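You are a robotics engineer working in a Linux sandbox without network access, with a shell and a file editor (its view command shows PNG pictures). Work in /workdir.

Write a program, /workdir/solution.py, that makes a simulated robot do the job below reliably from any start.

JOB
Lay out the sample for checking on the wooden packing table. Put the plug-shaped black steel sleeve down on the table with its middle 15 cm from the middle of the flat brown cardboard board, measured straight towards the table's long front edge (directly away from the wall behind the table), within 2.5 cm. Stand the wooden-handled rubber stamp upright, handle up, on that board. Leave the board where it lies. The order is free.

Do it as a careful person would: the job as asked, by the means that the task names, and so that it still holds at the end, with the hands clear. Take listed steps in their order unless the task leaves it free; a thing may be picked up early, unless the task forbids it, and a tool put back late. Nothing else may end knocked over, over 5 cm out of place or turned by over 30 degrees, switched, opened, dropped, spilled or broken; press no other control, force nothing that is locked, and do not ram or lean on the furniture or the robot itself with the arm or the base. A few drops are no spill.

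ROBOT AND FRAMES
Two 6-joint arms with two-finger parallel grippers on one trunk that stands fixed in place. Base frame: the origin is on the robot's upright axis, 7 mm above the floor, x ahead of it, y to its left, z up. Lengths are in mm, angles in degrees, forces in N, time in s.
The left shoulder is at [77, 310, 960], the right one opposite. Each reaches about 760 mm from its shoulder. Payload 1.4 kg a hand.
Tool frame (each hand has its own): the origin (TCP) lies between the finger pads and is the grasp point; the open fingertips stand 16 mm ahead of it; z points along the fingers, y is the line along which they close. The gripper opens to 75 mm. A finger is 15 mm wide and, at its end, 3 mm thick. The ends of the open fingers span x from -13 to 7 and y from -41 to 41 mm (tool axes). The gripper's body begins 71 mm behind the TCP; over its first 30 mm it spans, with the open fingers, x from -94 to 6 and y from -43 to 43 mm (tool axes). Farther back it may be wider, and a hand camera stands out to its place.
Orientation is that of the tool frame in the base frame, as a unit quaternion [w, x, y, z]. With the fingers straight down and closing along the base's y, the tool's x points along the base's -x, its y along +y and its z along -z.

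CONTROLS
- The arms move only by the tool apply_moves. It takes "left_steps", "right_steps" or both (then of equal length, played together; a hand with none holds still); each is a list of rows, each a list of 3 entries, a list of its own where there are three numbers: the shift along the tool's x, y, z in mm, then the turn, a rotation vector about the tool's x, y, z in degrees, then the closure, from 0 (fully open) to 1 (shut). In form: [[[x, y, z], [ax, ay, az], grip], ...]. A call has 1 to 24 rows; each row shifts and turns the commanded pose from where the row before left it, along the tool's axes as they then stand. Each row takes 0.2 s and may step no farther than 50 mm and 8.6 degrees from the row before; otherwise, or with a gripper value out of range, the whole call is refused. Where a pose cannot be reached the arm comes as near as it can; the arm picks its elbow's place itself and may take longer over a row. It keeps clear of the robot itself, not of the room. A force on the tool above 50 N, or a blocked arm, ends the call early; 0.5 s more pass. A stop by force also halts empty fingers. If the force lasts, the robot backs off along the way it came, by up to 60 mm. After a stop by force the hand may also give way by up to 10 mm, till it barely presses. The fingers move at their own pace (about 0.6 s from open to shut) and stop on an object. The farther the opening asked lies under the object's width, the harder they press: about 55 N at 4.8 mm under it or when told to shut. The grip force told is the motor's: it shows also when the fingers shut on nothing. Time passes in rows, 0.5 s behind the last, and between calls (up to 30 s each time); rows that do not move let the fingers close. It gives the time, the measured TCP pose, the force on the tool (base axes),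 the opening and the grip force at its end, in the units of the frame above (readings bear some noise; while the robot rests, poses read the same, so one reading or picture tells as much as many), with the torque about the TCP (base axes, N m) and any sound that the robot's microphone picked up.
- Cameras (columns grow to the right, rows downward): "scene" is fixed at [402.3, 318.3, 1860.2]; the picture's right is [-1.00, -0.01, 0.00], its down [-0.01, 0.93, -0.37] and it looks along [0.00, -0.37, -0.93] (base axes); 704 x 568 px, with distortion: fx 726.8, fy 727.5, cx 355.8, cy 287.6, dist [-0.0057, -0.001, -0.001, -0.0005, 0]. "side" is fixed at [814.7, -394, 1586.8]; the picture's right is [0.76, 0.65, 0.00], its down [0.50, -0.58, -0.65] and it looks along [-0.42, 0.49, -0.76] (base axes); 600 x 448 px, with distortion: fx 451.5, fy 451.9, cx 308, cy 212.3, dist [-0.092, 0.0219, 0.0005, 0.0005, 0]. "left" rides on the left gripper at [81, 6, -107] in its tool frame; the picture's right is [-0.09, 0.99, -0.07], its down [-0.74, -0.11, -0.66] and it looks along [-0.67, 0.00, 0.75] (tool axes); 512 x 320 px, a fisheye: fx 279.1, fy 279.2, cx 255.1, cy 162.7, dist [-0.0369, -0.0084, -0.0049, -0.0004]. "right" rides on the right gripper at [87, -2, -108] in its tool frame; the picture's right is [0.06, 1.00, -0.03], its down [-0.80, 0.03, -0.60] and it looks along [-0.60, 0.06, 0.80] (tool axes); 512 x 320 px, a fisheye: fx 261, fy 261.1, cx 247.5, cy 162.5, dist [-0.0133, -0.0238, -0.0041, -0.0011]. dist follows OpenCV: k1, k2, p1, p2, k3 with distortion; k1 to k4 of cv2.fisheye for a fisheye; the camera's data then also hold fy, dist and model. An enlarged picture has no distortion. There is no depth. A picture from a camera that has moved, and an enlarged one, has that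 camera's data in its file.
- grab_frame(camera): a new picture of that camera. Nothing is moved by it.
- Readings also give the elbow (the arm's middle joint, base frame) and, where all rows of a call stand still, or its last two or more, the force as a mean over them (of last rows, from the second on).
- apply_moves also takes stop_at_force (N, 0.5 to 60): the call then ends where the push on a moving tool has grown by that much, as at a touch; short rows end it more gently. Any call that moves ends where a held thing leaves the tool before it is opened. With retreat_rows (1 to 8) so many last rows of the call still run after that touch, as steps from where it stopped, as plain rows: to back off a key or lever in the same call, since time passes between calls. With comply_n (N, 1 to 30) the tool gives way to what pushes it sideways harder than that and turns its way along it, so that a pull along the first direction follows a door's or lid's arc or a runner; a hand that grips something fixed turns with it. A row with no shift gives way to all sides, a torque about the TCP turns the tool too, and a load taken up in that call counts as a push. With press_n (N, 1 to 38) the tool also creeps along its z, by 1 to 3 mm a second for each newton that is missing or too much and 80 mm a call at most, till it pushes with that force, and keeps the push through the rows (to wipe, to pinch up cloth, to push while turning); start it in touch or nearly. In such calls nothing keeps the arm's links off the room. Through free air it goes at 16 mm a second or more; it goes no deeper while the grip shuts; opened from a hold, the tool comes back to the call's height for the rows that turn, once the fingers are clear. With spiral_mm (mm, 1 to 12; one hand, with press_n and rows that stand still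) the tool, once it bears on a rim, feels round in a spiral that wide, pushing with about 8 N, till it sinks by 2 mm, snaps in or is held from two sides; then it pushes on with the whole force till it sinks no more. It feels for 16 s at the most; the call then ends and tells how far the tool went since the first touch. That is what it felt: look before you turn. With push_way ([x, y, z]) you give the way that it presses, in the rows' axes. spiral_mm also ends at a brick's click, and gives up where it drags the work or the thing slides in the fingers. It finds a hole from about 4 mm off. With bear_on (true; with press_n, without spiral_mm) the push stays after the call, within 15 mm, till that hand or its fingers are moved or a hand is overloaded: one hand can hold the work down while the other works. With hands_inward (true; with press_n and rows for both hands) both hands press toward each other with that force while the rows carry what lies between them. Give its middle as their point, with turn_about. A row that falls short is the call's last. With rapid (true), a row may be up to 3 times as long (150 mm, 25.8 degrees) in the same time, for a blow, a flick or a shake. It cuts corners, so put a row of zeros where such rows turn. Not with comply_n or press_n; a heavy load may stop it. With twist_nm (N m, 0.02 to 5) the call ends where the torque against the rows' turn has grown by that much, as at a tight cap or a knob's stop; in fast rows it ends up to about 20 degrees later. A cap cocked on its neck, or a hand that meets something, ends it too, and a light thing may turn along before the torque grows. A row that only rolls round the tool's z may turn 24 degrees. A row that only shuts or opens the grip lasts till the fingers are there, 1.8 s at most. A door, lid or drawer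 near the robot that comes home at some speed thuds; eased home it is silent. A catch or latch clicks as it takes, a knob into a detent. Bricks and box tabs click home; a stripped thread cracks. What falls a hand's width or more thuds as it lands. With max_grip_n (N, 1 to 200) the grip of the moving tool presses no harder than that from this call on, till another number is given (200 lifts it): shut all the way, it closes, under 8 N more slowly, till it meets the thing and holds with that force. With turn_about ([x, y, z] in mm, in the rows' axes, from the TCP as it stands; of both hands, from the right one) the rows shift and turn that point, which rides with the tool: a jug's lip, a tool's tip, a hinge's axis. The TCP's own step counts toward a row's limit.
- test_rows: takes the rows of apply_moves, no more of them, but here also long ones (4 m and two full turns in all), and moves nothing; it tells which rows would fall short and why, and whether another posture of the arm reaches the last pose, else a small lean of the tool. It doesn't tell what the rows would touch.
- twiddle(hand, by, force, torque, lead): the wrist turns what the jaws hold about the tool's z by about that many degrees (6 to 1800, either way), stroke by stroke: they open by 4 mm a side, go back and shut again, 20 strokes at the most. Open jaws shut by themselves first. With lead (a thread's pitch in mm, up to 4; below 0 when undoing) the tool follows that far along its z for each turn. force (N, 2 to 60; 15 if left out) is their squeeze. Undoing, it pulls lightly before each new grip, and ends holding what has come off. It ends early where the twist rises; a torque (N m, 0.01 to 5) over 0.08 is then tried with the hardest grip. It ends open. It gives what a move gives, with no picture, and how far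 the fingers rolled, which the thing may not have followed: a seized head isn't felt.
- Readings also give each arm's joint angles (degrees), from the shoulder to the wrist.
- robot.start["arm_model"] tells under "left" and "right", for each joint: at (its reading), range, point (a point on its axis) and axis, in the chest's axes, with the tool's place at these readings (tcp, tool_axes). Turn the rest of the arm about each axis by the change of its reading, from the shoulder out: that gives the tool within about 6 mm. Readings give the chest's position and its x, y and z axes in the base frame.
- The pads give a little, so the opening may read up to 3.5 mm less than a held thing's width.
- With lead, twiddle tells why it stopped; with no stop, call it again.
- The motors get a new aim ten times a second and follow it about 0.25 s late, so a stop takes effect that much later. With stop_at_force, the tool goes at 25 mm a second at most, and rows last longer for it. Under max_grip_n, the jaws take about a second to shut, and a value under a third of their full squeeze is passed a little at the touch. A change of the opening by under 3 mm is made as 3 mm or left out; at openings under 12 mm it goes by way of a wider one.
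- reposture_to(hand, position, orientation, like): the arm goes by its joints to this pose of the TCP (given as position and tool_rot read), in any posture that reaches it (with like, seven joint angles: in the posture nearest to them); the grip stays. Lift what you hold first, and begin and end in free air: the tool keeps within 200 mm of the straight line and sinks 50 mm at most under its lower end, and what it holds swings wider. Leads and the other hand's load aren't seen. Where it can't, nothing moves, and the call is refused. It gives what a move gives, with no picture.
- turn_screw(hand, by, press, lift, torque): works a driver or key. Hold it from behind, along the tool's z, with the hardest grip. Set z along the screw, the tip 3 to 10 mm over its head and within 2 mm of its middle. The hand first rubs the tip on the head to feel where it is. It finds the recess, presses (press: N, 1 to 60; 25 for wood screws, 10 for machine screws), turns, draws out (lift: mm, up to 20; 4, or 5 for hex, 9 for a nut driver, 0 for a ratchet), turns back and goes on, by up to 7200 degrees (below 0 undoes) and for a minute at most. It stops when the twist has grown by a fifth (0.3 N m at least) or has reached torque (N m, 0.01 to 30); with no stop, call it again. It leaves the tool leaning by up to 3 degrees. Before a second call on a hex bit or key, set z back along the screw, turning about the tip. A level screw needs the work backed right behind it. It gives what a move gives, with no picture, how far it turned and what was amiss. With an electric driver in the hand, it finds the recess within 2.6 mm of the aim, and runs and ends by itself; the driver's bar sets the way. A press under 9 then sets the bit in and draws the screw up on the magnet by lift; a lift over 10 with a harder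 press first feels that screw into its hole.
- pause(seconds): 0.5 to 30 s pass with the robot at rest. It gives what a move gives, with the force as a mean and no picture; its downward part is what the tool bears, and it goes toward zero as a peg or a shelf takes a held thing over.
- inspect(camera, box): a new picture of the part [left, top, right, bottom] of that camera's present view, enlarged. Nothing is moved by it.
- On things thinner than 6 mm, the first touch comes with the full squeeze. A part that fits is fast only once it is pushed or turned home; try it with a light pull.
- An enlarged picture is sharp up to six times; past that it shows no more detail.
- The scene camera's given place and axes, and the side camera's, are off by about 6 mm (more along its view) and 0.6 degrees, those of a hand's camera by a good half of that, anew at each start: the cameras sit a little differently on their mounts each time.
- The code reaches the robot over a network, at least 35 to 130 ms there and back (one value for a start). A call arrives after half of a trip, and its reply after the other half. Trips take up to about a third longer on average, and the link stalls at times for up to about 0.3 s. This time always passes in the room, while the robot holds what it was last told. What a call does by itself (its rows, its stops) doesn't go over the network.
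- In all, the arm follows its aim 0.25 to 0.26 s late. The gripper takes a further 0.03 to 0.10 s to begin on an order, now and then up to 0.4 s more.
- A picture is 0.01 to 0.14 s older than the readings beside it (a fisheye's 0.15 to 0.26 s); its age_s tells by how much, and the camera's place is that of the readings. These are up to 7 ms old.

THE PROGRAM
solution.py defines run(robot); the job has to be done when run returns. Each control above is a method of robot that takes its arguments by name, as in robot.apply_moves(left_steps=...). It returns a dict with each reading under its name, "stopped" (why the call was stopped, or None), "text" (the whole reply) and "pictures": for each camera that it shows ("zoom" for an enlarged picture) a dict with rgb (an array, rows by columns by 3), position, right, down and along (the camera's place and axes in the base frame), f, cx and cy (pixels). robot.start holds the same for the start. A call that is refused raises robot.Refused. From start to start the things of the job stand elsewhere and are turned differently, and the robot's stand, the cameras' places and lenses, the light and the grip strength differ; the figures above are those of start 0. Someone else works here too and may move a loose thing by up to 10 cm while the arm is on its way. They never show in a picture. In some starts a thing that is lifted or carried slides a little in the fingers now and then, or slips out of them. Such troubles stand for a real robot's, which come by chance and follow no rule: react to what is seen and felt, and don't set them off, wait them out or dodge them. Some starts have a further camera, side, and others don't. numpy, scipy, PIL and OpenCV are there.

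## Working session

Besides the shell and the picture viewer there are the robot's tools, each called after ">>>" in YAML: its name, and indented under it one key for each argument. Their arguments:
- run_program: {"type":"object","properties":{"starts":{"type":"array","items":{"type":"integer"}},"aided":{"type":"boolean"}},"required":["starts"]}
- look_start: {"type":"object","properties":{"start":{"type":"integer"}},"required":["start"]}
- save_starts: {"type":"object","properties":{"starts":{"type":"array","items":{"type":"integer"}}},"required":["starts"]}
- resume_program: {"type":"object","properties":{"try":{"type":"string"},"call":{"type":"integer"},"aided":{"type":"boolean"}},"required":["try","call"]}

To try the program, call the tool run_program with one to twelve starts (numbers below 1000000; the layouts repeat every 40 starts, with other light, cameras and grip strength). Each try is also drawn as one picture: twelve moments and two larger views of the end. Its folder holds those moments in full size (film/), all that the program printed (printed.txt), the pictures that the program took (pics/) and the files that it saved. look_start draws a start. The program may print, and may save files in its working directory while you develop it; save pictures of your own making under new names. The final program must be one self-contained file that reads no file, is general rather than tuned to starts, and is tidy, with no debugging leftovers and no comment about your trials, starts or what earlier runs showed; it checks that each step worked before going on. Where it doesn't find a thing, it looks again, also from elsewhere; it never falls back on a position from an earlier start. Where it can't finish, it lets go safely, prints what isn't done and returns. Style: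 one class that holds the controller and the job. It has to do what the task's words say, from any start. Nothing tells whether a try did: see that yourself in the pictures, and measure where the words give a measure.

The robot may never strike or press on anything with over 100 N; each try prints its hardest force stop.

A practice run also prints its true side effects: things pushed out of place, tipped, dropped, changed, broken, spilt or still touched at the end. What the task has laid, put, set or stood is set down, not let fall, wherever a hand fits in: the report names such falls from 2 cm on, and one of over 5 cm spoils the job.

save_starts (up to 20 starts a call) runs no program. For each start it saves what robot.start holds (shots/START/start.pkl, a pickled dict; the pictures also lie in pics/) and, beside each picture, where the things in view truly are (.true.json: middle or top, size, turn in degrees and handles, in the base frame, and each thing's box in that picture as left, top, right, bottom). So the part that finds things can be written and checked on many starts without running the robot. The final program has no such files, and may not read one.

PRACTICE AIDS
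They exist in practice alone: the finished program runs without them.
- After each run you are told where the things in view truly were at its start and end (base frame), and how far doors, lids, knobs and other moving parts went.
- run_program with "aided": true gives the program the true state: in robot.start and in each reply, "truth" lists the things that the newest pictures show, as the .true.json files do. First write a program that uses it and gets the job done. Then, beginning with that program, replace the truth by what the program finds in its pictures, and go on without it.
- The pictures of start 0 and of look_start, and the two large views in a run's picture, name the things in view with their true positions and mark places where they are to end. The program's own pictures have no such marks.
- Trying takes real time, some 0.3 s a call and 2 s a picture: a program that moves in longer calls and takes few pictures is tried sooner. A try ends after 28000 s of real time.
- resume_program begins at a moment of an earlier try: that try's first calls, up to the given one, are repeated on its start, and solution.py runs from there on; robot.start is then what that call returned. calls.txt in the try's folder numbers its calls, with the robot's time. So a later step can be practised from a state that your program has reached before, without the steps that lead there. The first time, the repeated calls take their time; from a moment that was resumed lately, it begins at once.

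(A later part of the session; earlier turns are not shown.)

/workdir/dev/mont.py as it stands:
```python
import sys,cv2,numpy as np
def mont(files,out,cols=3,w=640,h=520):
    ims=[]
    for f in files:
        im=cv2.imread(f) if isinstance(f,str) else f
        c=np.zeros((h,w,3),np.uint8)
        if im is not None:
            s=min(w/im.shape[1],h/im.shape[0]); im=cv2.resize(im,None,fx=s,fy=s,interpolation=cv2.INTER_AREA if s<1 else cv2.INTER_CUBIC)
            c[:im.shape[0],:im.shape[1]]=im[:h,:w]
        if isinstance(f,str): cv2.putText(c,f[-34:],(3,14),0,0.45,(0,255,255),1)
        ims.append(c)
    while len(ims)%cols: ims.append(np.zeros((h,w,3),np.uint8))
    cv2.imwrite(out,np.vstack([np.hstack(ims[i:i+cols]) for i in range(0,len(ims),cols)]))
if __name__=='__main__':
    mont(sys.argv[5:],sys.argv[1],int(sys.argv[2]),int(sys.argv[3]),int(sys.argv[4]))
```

>>> run_program:
  starts: [277,240,241,242,243,244,245,247,249,262,274]

```text
start 277: the program ran to its end; ended at 135 s after 119 calls; force stops 0; side effects: none; picture: runs/034_start277/film.png
truly, at the start (base frame, mm): steel sleeve middle [522.0, 214.0, 933.0], turned -158.0 degrees; packing table top top [802.0, 123.0, 921.0], turned -87.0 degrees; rubber stamp middle [468.0, -144.0, 962.0], turned -88.0 degrees; cardboard offcut middle [758.0, 83.0, 924.0], turned 93.0 degrees; cardboard crumb middle [556.0, -293.0, 923.0], turned -146.0 degrees; cardboard crumb middle [608.0, -280.0, 923.0], turned -99.0 degrees; cardboard crumb middle [649.0, -214.0, 923.0], turned -140.0 degrees; cardboard crumb middle [674.0, -255.0, 923.0], turned 104.0 degrees; cardboard crumb middle [653.0, -131.0, 923.0], turned 98.0 degrees; cardboard crumb middle [675.0, -172.0, 923.0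], turned -140.0 degrees; batch card middle [652.0, -509.0, 922.0], turned -110.0 degrees; shop scale tare button middle [519.0, 671.0, 988.0], slid to -0.0 (shut 0.0, open 2.0)
truly, at the end (base frame, mm): steel sleeve middle [608.0, 83.0, 934.0], turned 159.0 degrees; packing table top top [802.0, 123.0, 921.0], turned -87.0 degrees; rubber stamp middle [735.0, 100.0, 967.0], turned -83.0 degrees; cardboard offcut middle [758.0, 83.0, 924.0], turned 93.0 degrees; cardboard crumb middle [556.0, -293.0, 923.0], turned -146.0 degrees; cardboard crumb middle [608.0, -280.0, 923.0], turned -99.0 degrees
truly, parts that move: shop scale tare button slides from 0 (shut) to 2 (open) mm: -0 at the start, -0 to -0 on the way, -0 at the end
Done.

start 240: the program ran to its end; ended at 195 s after 173 calls; force stops 0; side effects: none; picture: runs/034_start240/film.png
truly, at the start (base frame, mm): steel sleeve middle [382.0, 149.0, 856.0], turned -168.0 degrees; packing table top top [693.0, 64.0, 845.0], turned -83.0 degrees; rubber stamp middle [427.0, -167.0, 882.0], turned 67.0 degrees; cardboard offcut middle [695.0, -50.0, 847.0], turned 97.0 degrees; cardboard crumb middle [570.0, -182.0, 847.0], turned 101.0 degrees; cardboard crumb middle [490.0, -339.0, 846.0], turned -142.0 degrees; cardboard crumb middle [572.0, -260.0, 846.0], turned -136.0 degrees; shop scale tare button middle [631.0, 287.0, 907.0], slid to -0.0 (shut 0.0, open 2.0); cardboard crumb middle [593.0, -219.0, 846.0], turned -136.0 degrees; cardboard crumb middle [537.0, -323.0, 847.0], turned -96.0 degrees; shop scale middle [684.0, 428.0, 1048.0], turned -44.0 degrees; cardboard crumb middle [597.0, -297.0, 846.0], turned 108.0 degrees
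truly, at the end (base frame, mm): steel sleeve middle [550.0, -69.0, 856.0], turned -169.0 degrees; packing table top top [693.0, 64.0, 845.0], turned -83.0 degrees; rubber stamp middle [693.0, -44.0, 887.0], turned 96.0 degrees; cardboard offcut middle [695.0, -50.0, 847.0], turned 97.0 degrees; cardboard crumb middle [490.0, -339.0, 846.0], turned -142.0 degrees; cardboard crumb middle [537.0, -323.0, 847.0], turned -96.0 degrees; cardboard crumb middle [572.0, -260.0, 846.0], turned -136.0 degrees; cardboard crumb middle [570.0, -182.0, 847.0], turned 101.0 degrees; shop scale tare button middle [631.0, 287.0, 907.0], slid to -0.0 (shut 0.0, open 2.0); cardboard crumb middle [597.0, -297.0, 846.0], turned 108.0 degrees; cardboard crumb middle [593.0, -219.0, 846.0], turned -136.0 degrees
truly, parts that move: shop scale tare button slides from 0 (shut) to 2 (open) mm: -0 at the start, -0 to -0 on the way, -0 at the end
Done.

start 241: the program ran to its end; ended at 123 s after 112 calls; force stops 0; side effects: none; picture: runs/034_start241/film.png
truly, at the start (base frame, mm): steel sleeve middle [639.0, 211.0, 923.0], turned 179.0 degrees; packing table top top [694.0, -61.0, 911.0], turned -92.0 degrees; rubber stamp middle [416.0, -123.0, 951.0], turned 159.0 degrees; cardboard offcut middle [612.0, -29.0, 913.0], turned 88.0 degrees; cardboard crumb middle [422.0, -450.0, 913.0], turned -151.0 degrees; cardboard crumb middle [474.0, -441.0, 913.0], turned -104.0 degrees; batch card middle [451.0, -589.0, 912.0], turned -96.0 degrees; shop scale tare button middle [538.0, 469.0, 977.0], slid to -0.0 (shut 0.0, open 2.0); cardboard crumb middle [519.0, -380.0, 913.0], turned -144.0 degrees; cardboard crumb middle [540.0, -422.0, 913.0],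 turned 99.0 degrees; cardboard crumb middle [548.0, -340.0, 913.0], turned -145.0 degrees; cardboard crumb middle [529.0, -298.0, 913.0], turned 93.0 degrees; shop scale middle [698.0, 465.0, 1126.0], turned -114.0 degrees
truly, at the end (base frame, mm): steel sleeve middle [457.0, -33.0, 923.0], turned 178.0 degrees; packing table top top [694.0, -61.0, 911.0], turned -92.0 degrees; rubber stamp middle [614.0, -29.0, 956.0], turned 159.0 degrees; cardboard offcut middle [612.0, -29.0, 913.0], turned 88.0 degrees; cardboard crumb middle [422.0, -450.0, 913.0], turned -151.0 degrees; cardboard crumb middle [474.0, -441.0, 913.0], turned -104.0 degrees; cardboard crumb middle [529.0, -298.0, 913.0], turned 93.0 degrees; cardboard crumb middle [519.0, -380.0, 913.0], turned -144.0 degrees; cardboard crumb middle [548.0, -340.0, 913.0], turned -145.0 degrees; shop scale tare button middle [538.0, 469.0, 977.0], slid to -0.0 (shut 0.0, open 2.0); cardboard crumb middle [540.0, -422.0, 913.0], turned 99.0 degrees; batch card middle [451.0, -589.0, 912.0], turned -96.0 degrees
truly, parts that move: shop scale tare button slides from 0 (shut) to 2 (open) mm: -0 at the start, -0 to -0 on the way, -0 at the end
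Done.

start 242: the program ran to its end; ended at 116 s after 111 calls; force stops 0; side effects: none; picture: runs/034_start242/film.png
truly, at the start (base frame, mm): steel sleeve middle [618.0, 79.0, 888.0], turned 162.0 degrees; packing table top top [665.0, -137.0, 877.0], turned -94.0 degrees; rubber stamp middle [549.0, -234.0, 915.0], turned 111.0 degrees; cardboard offcut middle [598.0, -90.0, 879.0], turned 86.0 degrees; cardboard crumb middle [388.0, -494.0, 879.0], turned -153.0 degrees; cardboard crumb middle [439.0, -488.0, 879.0], turned -106.0 degrees; cardboard crumb middle [485.0, -432.0, 879.0], turned -146.0 degrees; cardboard crumb middle [504.0, -473.0, 879.0], turned 97.0 degrees; batch card middle [462.0, -638.0, 878.0], turned -141.0 degrees; cardboard crumb middle [497.0, -355.0, 879.0], turned 91.0 degrees; cardboard crumb middle [514.0, -396.0, 879.0], turned -147.0 degrees; shop scale tare button middle [640.0, 237.0, 940.0], slid to -0.0 (shut 0.0, open 2.0); shop scale middle [690.0, 381.0, 1082.0], turned -42.0 degrees
truly, at the end (base frame, mm): steel sleeve middle [450.0, -79.0, 889.0], turned 162.0 degrees; packing table top top [665.0, -137.0, 877.0], turned -94.0 degrees; rubber stamp middle [596.0, -88.0, 920.0], turned 101.0 degrees; cardboard offcut middle [601.0, -89.0, 879.0], turned 86.0 degrees; cardboard crumb middle [388.0, -494.0, 879.0], turned -153.0 degrees; cardboard crumb middle [497.0, -355.0, 879.0], turned 91.0 degrees; cardboard crumb middle [439.0, -488.0, 879.0], turned -106.0 degrees; cardboard crumb middle [485.0, -432.0, 879.0], turned -146.0 degrees; cardboard crumb middle [514.0, -396.0, 879.0], turned -147.0 degrees; cardboard crumb middle [504.0, -473.0, 879.0], turned 97.0 degrees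; shop scale tare button middle [640.0, 237.0, 940.0], slid to -0.0 (shut 0.0, open 2.0)
truly, parts that move: shop scale tare button slides from 0 (shut) to 2 (open) mm: -0 at the start, -0 to -0 on the way, -0 at the end
Done.

start 243: the program ran to its end; ended at 126 s after 121 calls; force stops 0; side effects: none; picture: runs/034_start243/film.png
truly, at the start (base frame, mm): steel sleeve middle [511.0, -26.0, 877.0], turned 178.0 degrees; packing table top top [663.0, -35.0, 866.0], turned -88.0 degrees; rubber stamp middle [384.0, -231.0, 904.0], turned 146.0 degrees; cardboard offcut middle [677.0, -173.0, 868.0], turned 92.0 degrees; cardboard crumb middle [519.0, -274.0, 868.0], turned 97.0 degrees; cardboard crumb middle [540.0, -313.0, 867.0], turned -141.0 degrees; cardboard crumb middle [515.0, -354.0, 867.0], turned -140.0 degrees; cardboard crumb middle [539.0, -393.0, 868.0], turned 104.0 degrees; cardboard crumb middle [476.0, -415.0, 867.0], turned -100.0 degrees; cardboard crumb middle [426.0, -427.0, 868.0], turned -147.0 degrees; shop scale tare button middle [475.0, 313.0, 929.0], slid to -0.0 (shut 0.0, open 2.0); batch card middle [536.0, -550.0, 867.0], turned -110.0 degrees; shop scale middle [601.0, 398.0, 1072.0], turned -79.0 degrees; ink pad middle [757.0, -590.0, 873.0], turned -64.0 degrees
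truly, at the end (base frame, mm): steel sleeve middle [528.0, -176.0, 877.0], turned 178.0 degrees; packing table top top [663.0, -35.0, 866.0], turned -88.0 degrees; rubber stamp middle [679.0, -167.0, 909.0], turned 146.0 degrees; cardboard offcut middle [677.0, -173.0, 868.0], turned 92.0 degrees; shop scale tare button middle [475.0, 313.0, 929.0], slid to -0.0 (shut 0.0, open 2.0); cardboard crumb middle [426.0, -427.0, 868.0], turned -147.0 degrees; cardboard crumb middle [476.0, -415.0, 867.0], turned -100.0 degrees; cardboard crumb middle [519.0, -274.0, 868.0], turned 97.0 degrees; cardboard crumb middle [515.0, -354.0, 867.0], turned -140.0 degrees; cardboard crumb middle [540.0, -313.0, 867.0], turned -141.0 degrees; cardboard crumb middle [539.0, -393.0, 868.0], turned 104.0 degrees; shop scale middle [601.0, 398.0, 1072.0], turned -79.0 degrees
truly, parts that move: shop scale tare button slides from 0 (shut) to 2 (open) mm: -0 at the start, -0 to -0 on the way, -0 at the end
Done.

start 244: the program ran to its end; ended at 196 s after 170 calls; force stops 0; side effects: none; picture: runs/034_start244/film.png
truly, at the start (base frame, mm): steel sleeve middle [461.0, -31.0, 864.0], turned -180.0 degrees; packing table top top [680.0, -23.0, 852.0], turned -90.0 degrees; rubber stamp middle [468.0, -289.0, 890.0], turned 127.0 degrees; cardboard offcut middle [686.0, 7.0, 854.0], turned 90.0 degrees; shop scale tare button middle [504.0, 369.0, 914.0], slid to -0.0 (shut 0.0, open 2.0); cardboard crumb middle [530.0, -250.0, 854.0], turned 95.0 degrees; cardboard crumb middle [434.0, -395.0, 854.0], turned -149.0 degrees; cardboard crumb middle [523.0, -327.0, 854.0], turned -142.0 degrees; cardboard crumb middle [549.0, -288.0, 854.0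], turned -143.0 degrees; cardboard crumb middle [483.0, -385.0, 854.0], turned -102.0 degrees; cardboard crumb middle [545.0, -365.0, 854.0], turned 101.0 degrees; shop scale middle [652.0, 396.0, 1055.0], turned -102.0 degrees; batch card middle [461.0, -525.0, 853.0], turned -132.0 degrees
truly, at the end (base frame, mm): steel sleeve middle [531.0, 7.0, 864.0], turned 152.0 degrees; packing table top top [680.0, -23.0, 852.0], turned -90.0 degrees; rubber stamp middle [690.0, -17.0, 894.0], turned 125.0 degrees; cardboard offcut middle [686.0, 7.0, 854.0], turned 90.0 degrees; cardboard crumb middle [434.0, -395.0, 854.0], turned -149.0 degrees; shop scale tare button middle [504.0, 369.0, 914.0], slid to -0.0 (shut 0.0, open 2.0); cardboard crumb middle [483.0, -385.0, 854.0], turned -102.0 degrees; cardboard crumb middle [523.0, -327.0, 854.0], turned -142.0 degrees; cardboard crumb middle [530.0, -250.0, 854.0], turned 95.0 degrees; cardboard crumb middle [549.0, -288.0, 854.0], turned -143.0 degrees; cardboard crumb middle [545.0, -365.0, 854.0], turned 101.0 degrees; batch card middle [461.0, -525.0, 853.0], turned -132.0 degrees
truly, parts that move: shop scale tare button slides from 0 (shut) to 2 (open) mm: -0 at the start, -0 to -0 on the way, -0 at the end
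Trouble: the sleeve seems to have been moved
Done.

start 245: the program ran to its end; ended at 134 s after 109 calls; force stops 0; side effects: none; picture: runs/034_start245/film.png
truly, at the start (base frame, mm): steel sleeve middle [500.0, 222.0, 856.0], turned -167.0 degrees; packing table top top [643.0, 243.0, 844.0], turned -92.0 degrees; rubber stamp middle [350.0, -48.0, 882.0], turned -94.0 degrees; cardboard offcut middle [715.0, 132.0, 847.0], turned 88.0 degrees; batch card middle [394.0, -317.0, 845.0], turned -76.0 degrees; cardboard crumb middle [385.0, -129.0, 846.0], turned -151.0 degrees; cardboard crumb middle [434.0, -121.0, 846.0], turned -104.0 degrees; cardboard crumb middle [497.0, -103.0, 846.0], turned 100.0 degrees; cardboard crumb middle [477.0, -63.0, 846.0], turned -144.0 degrees; cardboard crumb middle [504.0, -24.0, 846.0], turned -145.0 degrees; ink pad middle [700.0, -406.0, 852.0], turned -86.0 degrees; cardboard crumb middle [487.0, 16.0, 846.0], turned 93.0 degrees; shop scale tare button middle [461.0, 551.0, 907.0], slid to -0.0 (shut 0.0, open 2.0)
truly, at the end (base frame, mm): steel sleeve middle [566.0, 146.0, 856.0], turned 163.0 degrees; packing table top top [643.0, 243.0, 844.0], turned -92.0 degrees; rubber stamp middle [708.0, 129.0, 887.0], turned -92.0 degrees; cardboard offcut middle [716.0, 132.0, 847.0], turned 88.0 degrees; batch card middle [394.0, -317.0, 845.0], turned -76.0 degrees; cardboard crumb middle [385.0, -129.0, 846.0], turned -151.0 degrees; cardboard crumb middle [434.0, -121.0, 846.0], turned -104.0 degrees; shop scale tare button middle [461.0, 551.0, 907.0], slid to -0.0 (shut 0.0, open 2.0); cardboard crumb middle [497.0, -103.0, 846.0], turned 100.0 degrees; cardboard crumb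 middle [477.0, -63.0, 846.0], turned -144.0 degrees; cardboard crumb middle [487.0, 16.0, 846.0], turned 93.0 degrees
truly, parts that move: shop scale tare button slides from 0 (shut) to 2 (open) mm: -0 at the start, -0 to -0 on the way, -0 at the end
Done.

start 247: the program ran to its end; ended at 113 s after 105 calls; force stops 0; side effects: none; picture: runs/034_start247/film.png
truly, at the start (base frame, mm): steel sleeve middle [479.0, 207.0, 854.0], turned -178.0 degrees; packing table top top [737.0, 55.0, 843.0], turned -97.0 degrees; rubber stamp middle [427.0, -155.0, 880.0], turned 7.0 degrees; cardboard offcut middle [625.0, -74.0, 845.0], turned 83.0 degrees; cardboard crumb middle [452.0, -283.0, 845.0], turned -156.0 degrees; cardboard crumb middle [501.0, -279.0, 845.0], turned -109.0 degrees; cardboard crumb middle [548.0, -227.0, 845.0], turned -149.0 degrees; cardboard crumb middle [564.0, -151.0, 845.0], turned 88.0 degrees; cardboard crumb middle [578.0, -192.0, 845.0], turned -150.0 degrees; cardboard crumb middle [565.0, -267.0, 845.0], turned 95.0 degrees; batch card middle [439.0, -450.0, 844.0], turned -125.0 degrees
truly, at the end (base frame, mm): steel sleeve middle [484.0, -47.0, 854.0], turned 139.0 degrees; packing table top top [737.0, 55.0, 843.0], turned -97.0 degrees; rubber stamp middle [622.0, -82.0, 885.0], turned 7.0 degrees; cardboard offcut middle [625.0, -74.0, 845.0], turned 83.0 degrees; cardboard crumb middle [452.0, -283.0, 845.0], turned -156.0 degrees; batch card middle [439.0, -450.0, 844.0], turned -125.0 degrees; cardboard crumb middle [501.0, -279.0, 845.0], turned -109.0 degrees; cardboard crumb middle [548.0, -227.0, 845.0], turned -149.0 degrees; cardboard crumb middle [565.0, -267.0, 845.0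], turned 95.0 degrees; cardboard crumb middle [578.0, -192.0, 845.0], turned -150.0 degrees; cardboard crumb middle [564.0, -151.0, 845.0], turned 88.0 degrees
truly, parts that move: shop scale tare button slides from 0 (shut) to 2 (open) mm: -0 at the start, -0 to -0 on the way, -0 at the end
Done.

start 249: the program ran to its end; ended at 127 s after 112 calls; force stops 0; side effects: none; picture: runs/034_start249/film.png
truly, at the start (base frame, mm): steel sleeve middle [689.0, -219.0, 922.0], turned 149.0 degrees; packing table top top [639.0, -503.0, 910.0], turned -129.0 degrees; rubber stamp middle [461.0, -356.0, 950.0], turned 27.0 degrees; cardboard offcut middle [606.0, -575.0, 912.0], turned 51.0 degrees; cardboard crumb middle [366.0, -592.0, 912.0], turned 56.0 degrees; cardboard crumb middle [355.0, -636.0, 912.0], turned 178.0 degrees; cardboard crumb middle [309.0, -651.0, 912.0], turned 179.0 degrees; cardboard crumb middle [190.0, -648.0, 912.0], turned 172.0 degrees; cardboard crumb middle [237.0, -672.0, 912.0], turned -141.0 degrees
truly, at the end (base frame, mm): steel sleeve middle [491.0, -481.0, 922.0], turned 172.0 degrees; packing table top top [639.0, -503.0, 910.0], turned -129.0 degrees; rubber stamp middle [603.0, -581.0, 955.0], turned 33.0 degrees; cardboard offcut middle [606.0, -575.0, 912.0], turned 51.0 degrees; cardboard crumb middle [366.0, -592.0, 912.0], turned 56.0 degrees; cardboard crumb middle [190.0, -648.0, 912.0], turned 172.0 degrees; cardboard crumb middle [355.0, -636.0, 912.0], turned 178.0 degrees; cardboard crumb middle [309.0, -651.0, 912.0], turned 179.0 degrees; cardboard crumb middle [237.0, -672.0, 912.0], turned -141.0 degrees; cardboard crumb middle [300.0, -697.0, 912.0], turned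 62.0 degrees
truly, parts that move: shop scale tare button slides from 0 (shut) to 2 (open) mm: -0 at the start, -0 to -0 on the way, -0 at the end
Done.

start 262: the simulator could not run this start; take another

start 274: the simulator could not run this start; take another
```

View /workdir/runs/034_start244/film.png

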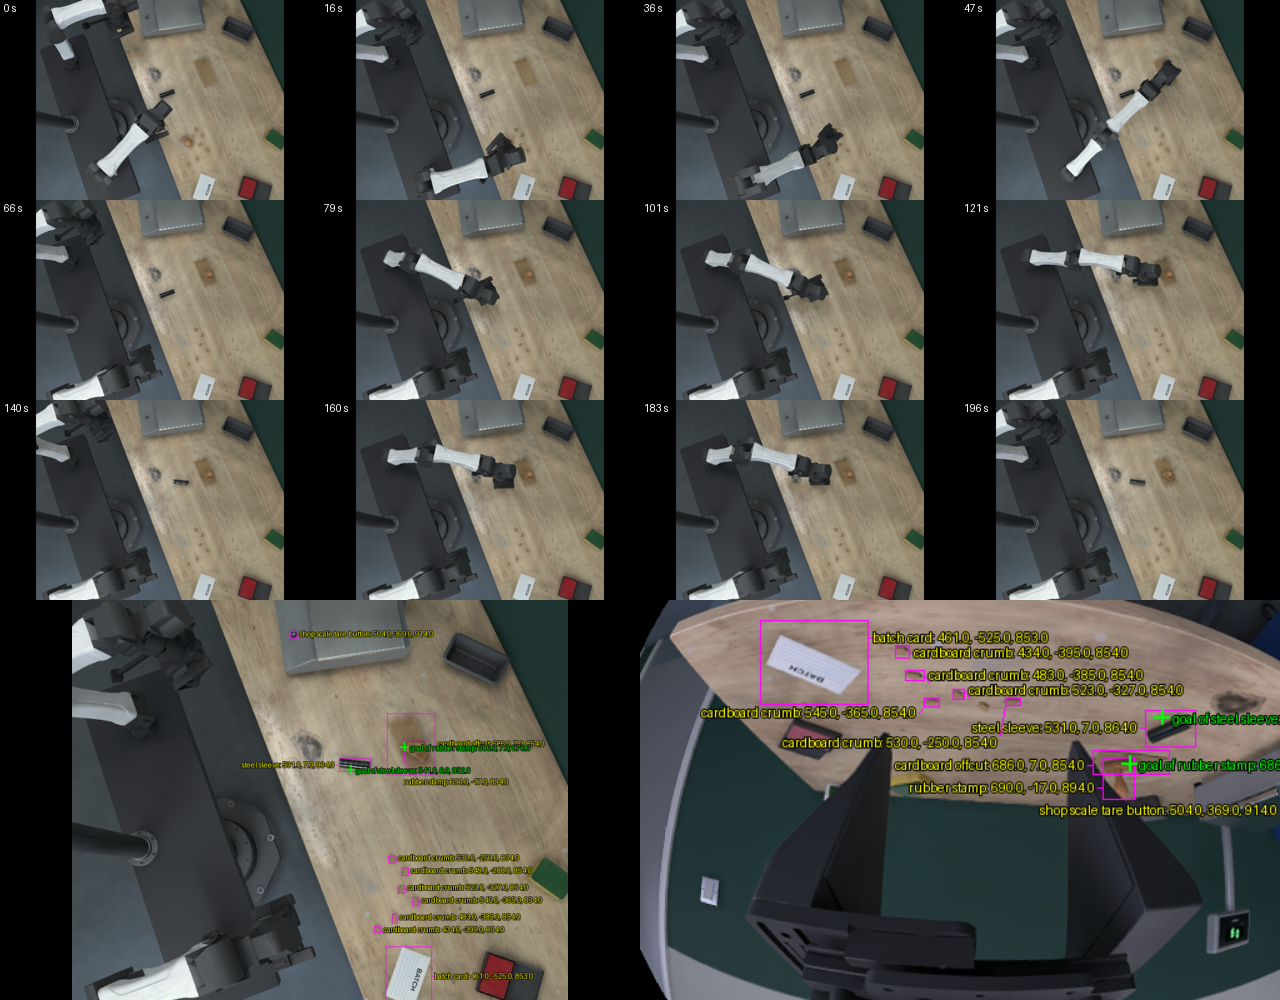

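View /workdir/runs/034_start240/film.png

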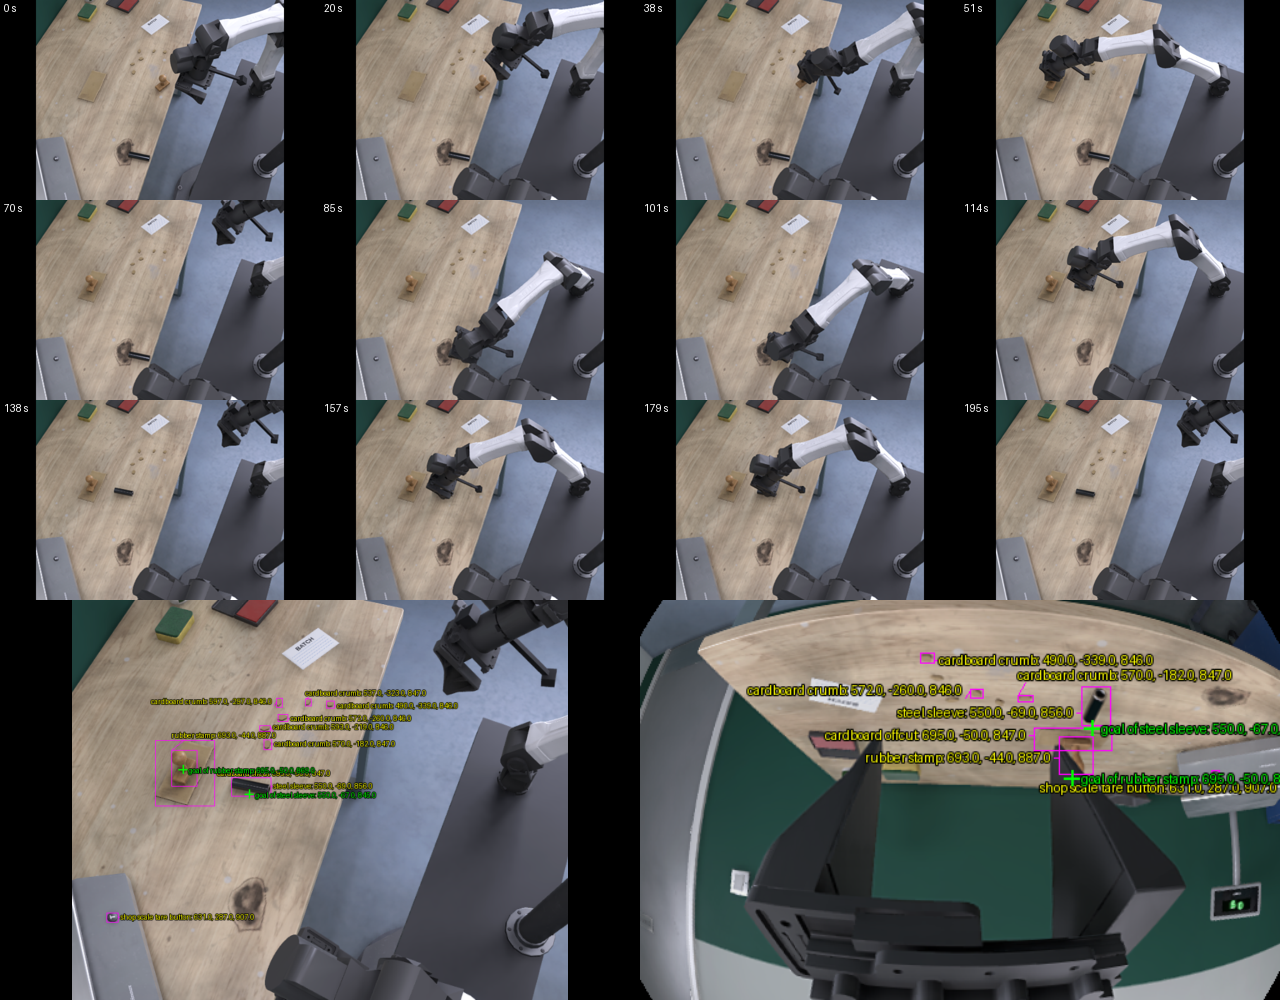

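```bash
cd /workdir/runs/034_start244 && awk '$1>=55 && $1<=135 && $4!="apply_moves"{printf "%s:%s%s ",$1,$2,substr($4,1,1)}' calls.txt; echo; ls pics | grep png | tr '\n' ' ' | sed 's/.png//g'; cd /workdir/dev; python3 - <<'E'
import cv2,glob
from mont import mont
ims=[]
for f in sorted(glob.glob('/workdir/runs/034_start244/pics/*_left.png'))[1:13]:
    im=cv2.imread(f); cv2.putText(im,f[-12:-4],(5,25),0,.8,(0,255,255),2); ims.append(im)
mont(ims,'/tmp/o.png',4,400,250)
E
```

```text
55:67.1i 56:67.6i 57:68.2i 60:74.8g 62:77.6g 67:88.1g 68:88.6i 69:89.1i 70:89.7i 72:95.6g 74:99.0g 76:101.2g 89:111.5g 94:117.0g 96:118.9g 98:120.9g 99:121.0g 100:121.5i 115:141.1g 116:141.6i 117:142.0i 118:142.5i 120:148.4g 122:151.8g 124:153.8g 
000_left 000_right 000_scene 000_side 006_scene 007_zoom 008_zoom 009_zoom 012_right 014_right 017_right 019_right 021_right 027_right 030_right 032_right 034_right 037_right 039_right 041_right 044_right 045_right 046_scene 064_scene 065_zoom 066_zoom 067_zoom 071_left 073_left 080_scene 081_zoom 082_zoom 083_zoom 086_left 088_left 091_left 105_left 111_left 113_left 116_left 117_scene 118_zoom 135_scene 136_zoom 137_zoom 138_zoom 140_left 143_left 145_left 163_left 169_left 171_left 172_scene 173_zoom 192_scene 193_zoom 194_zoom 195_zoom 
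```

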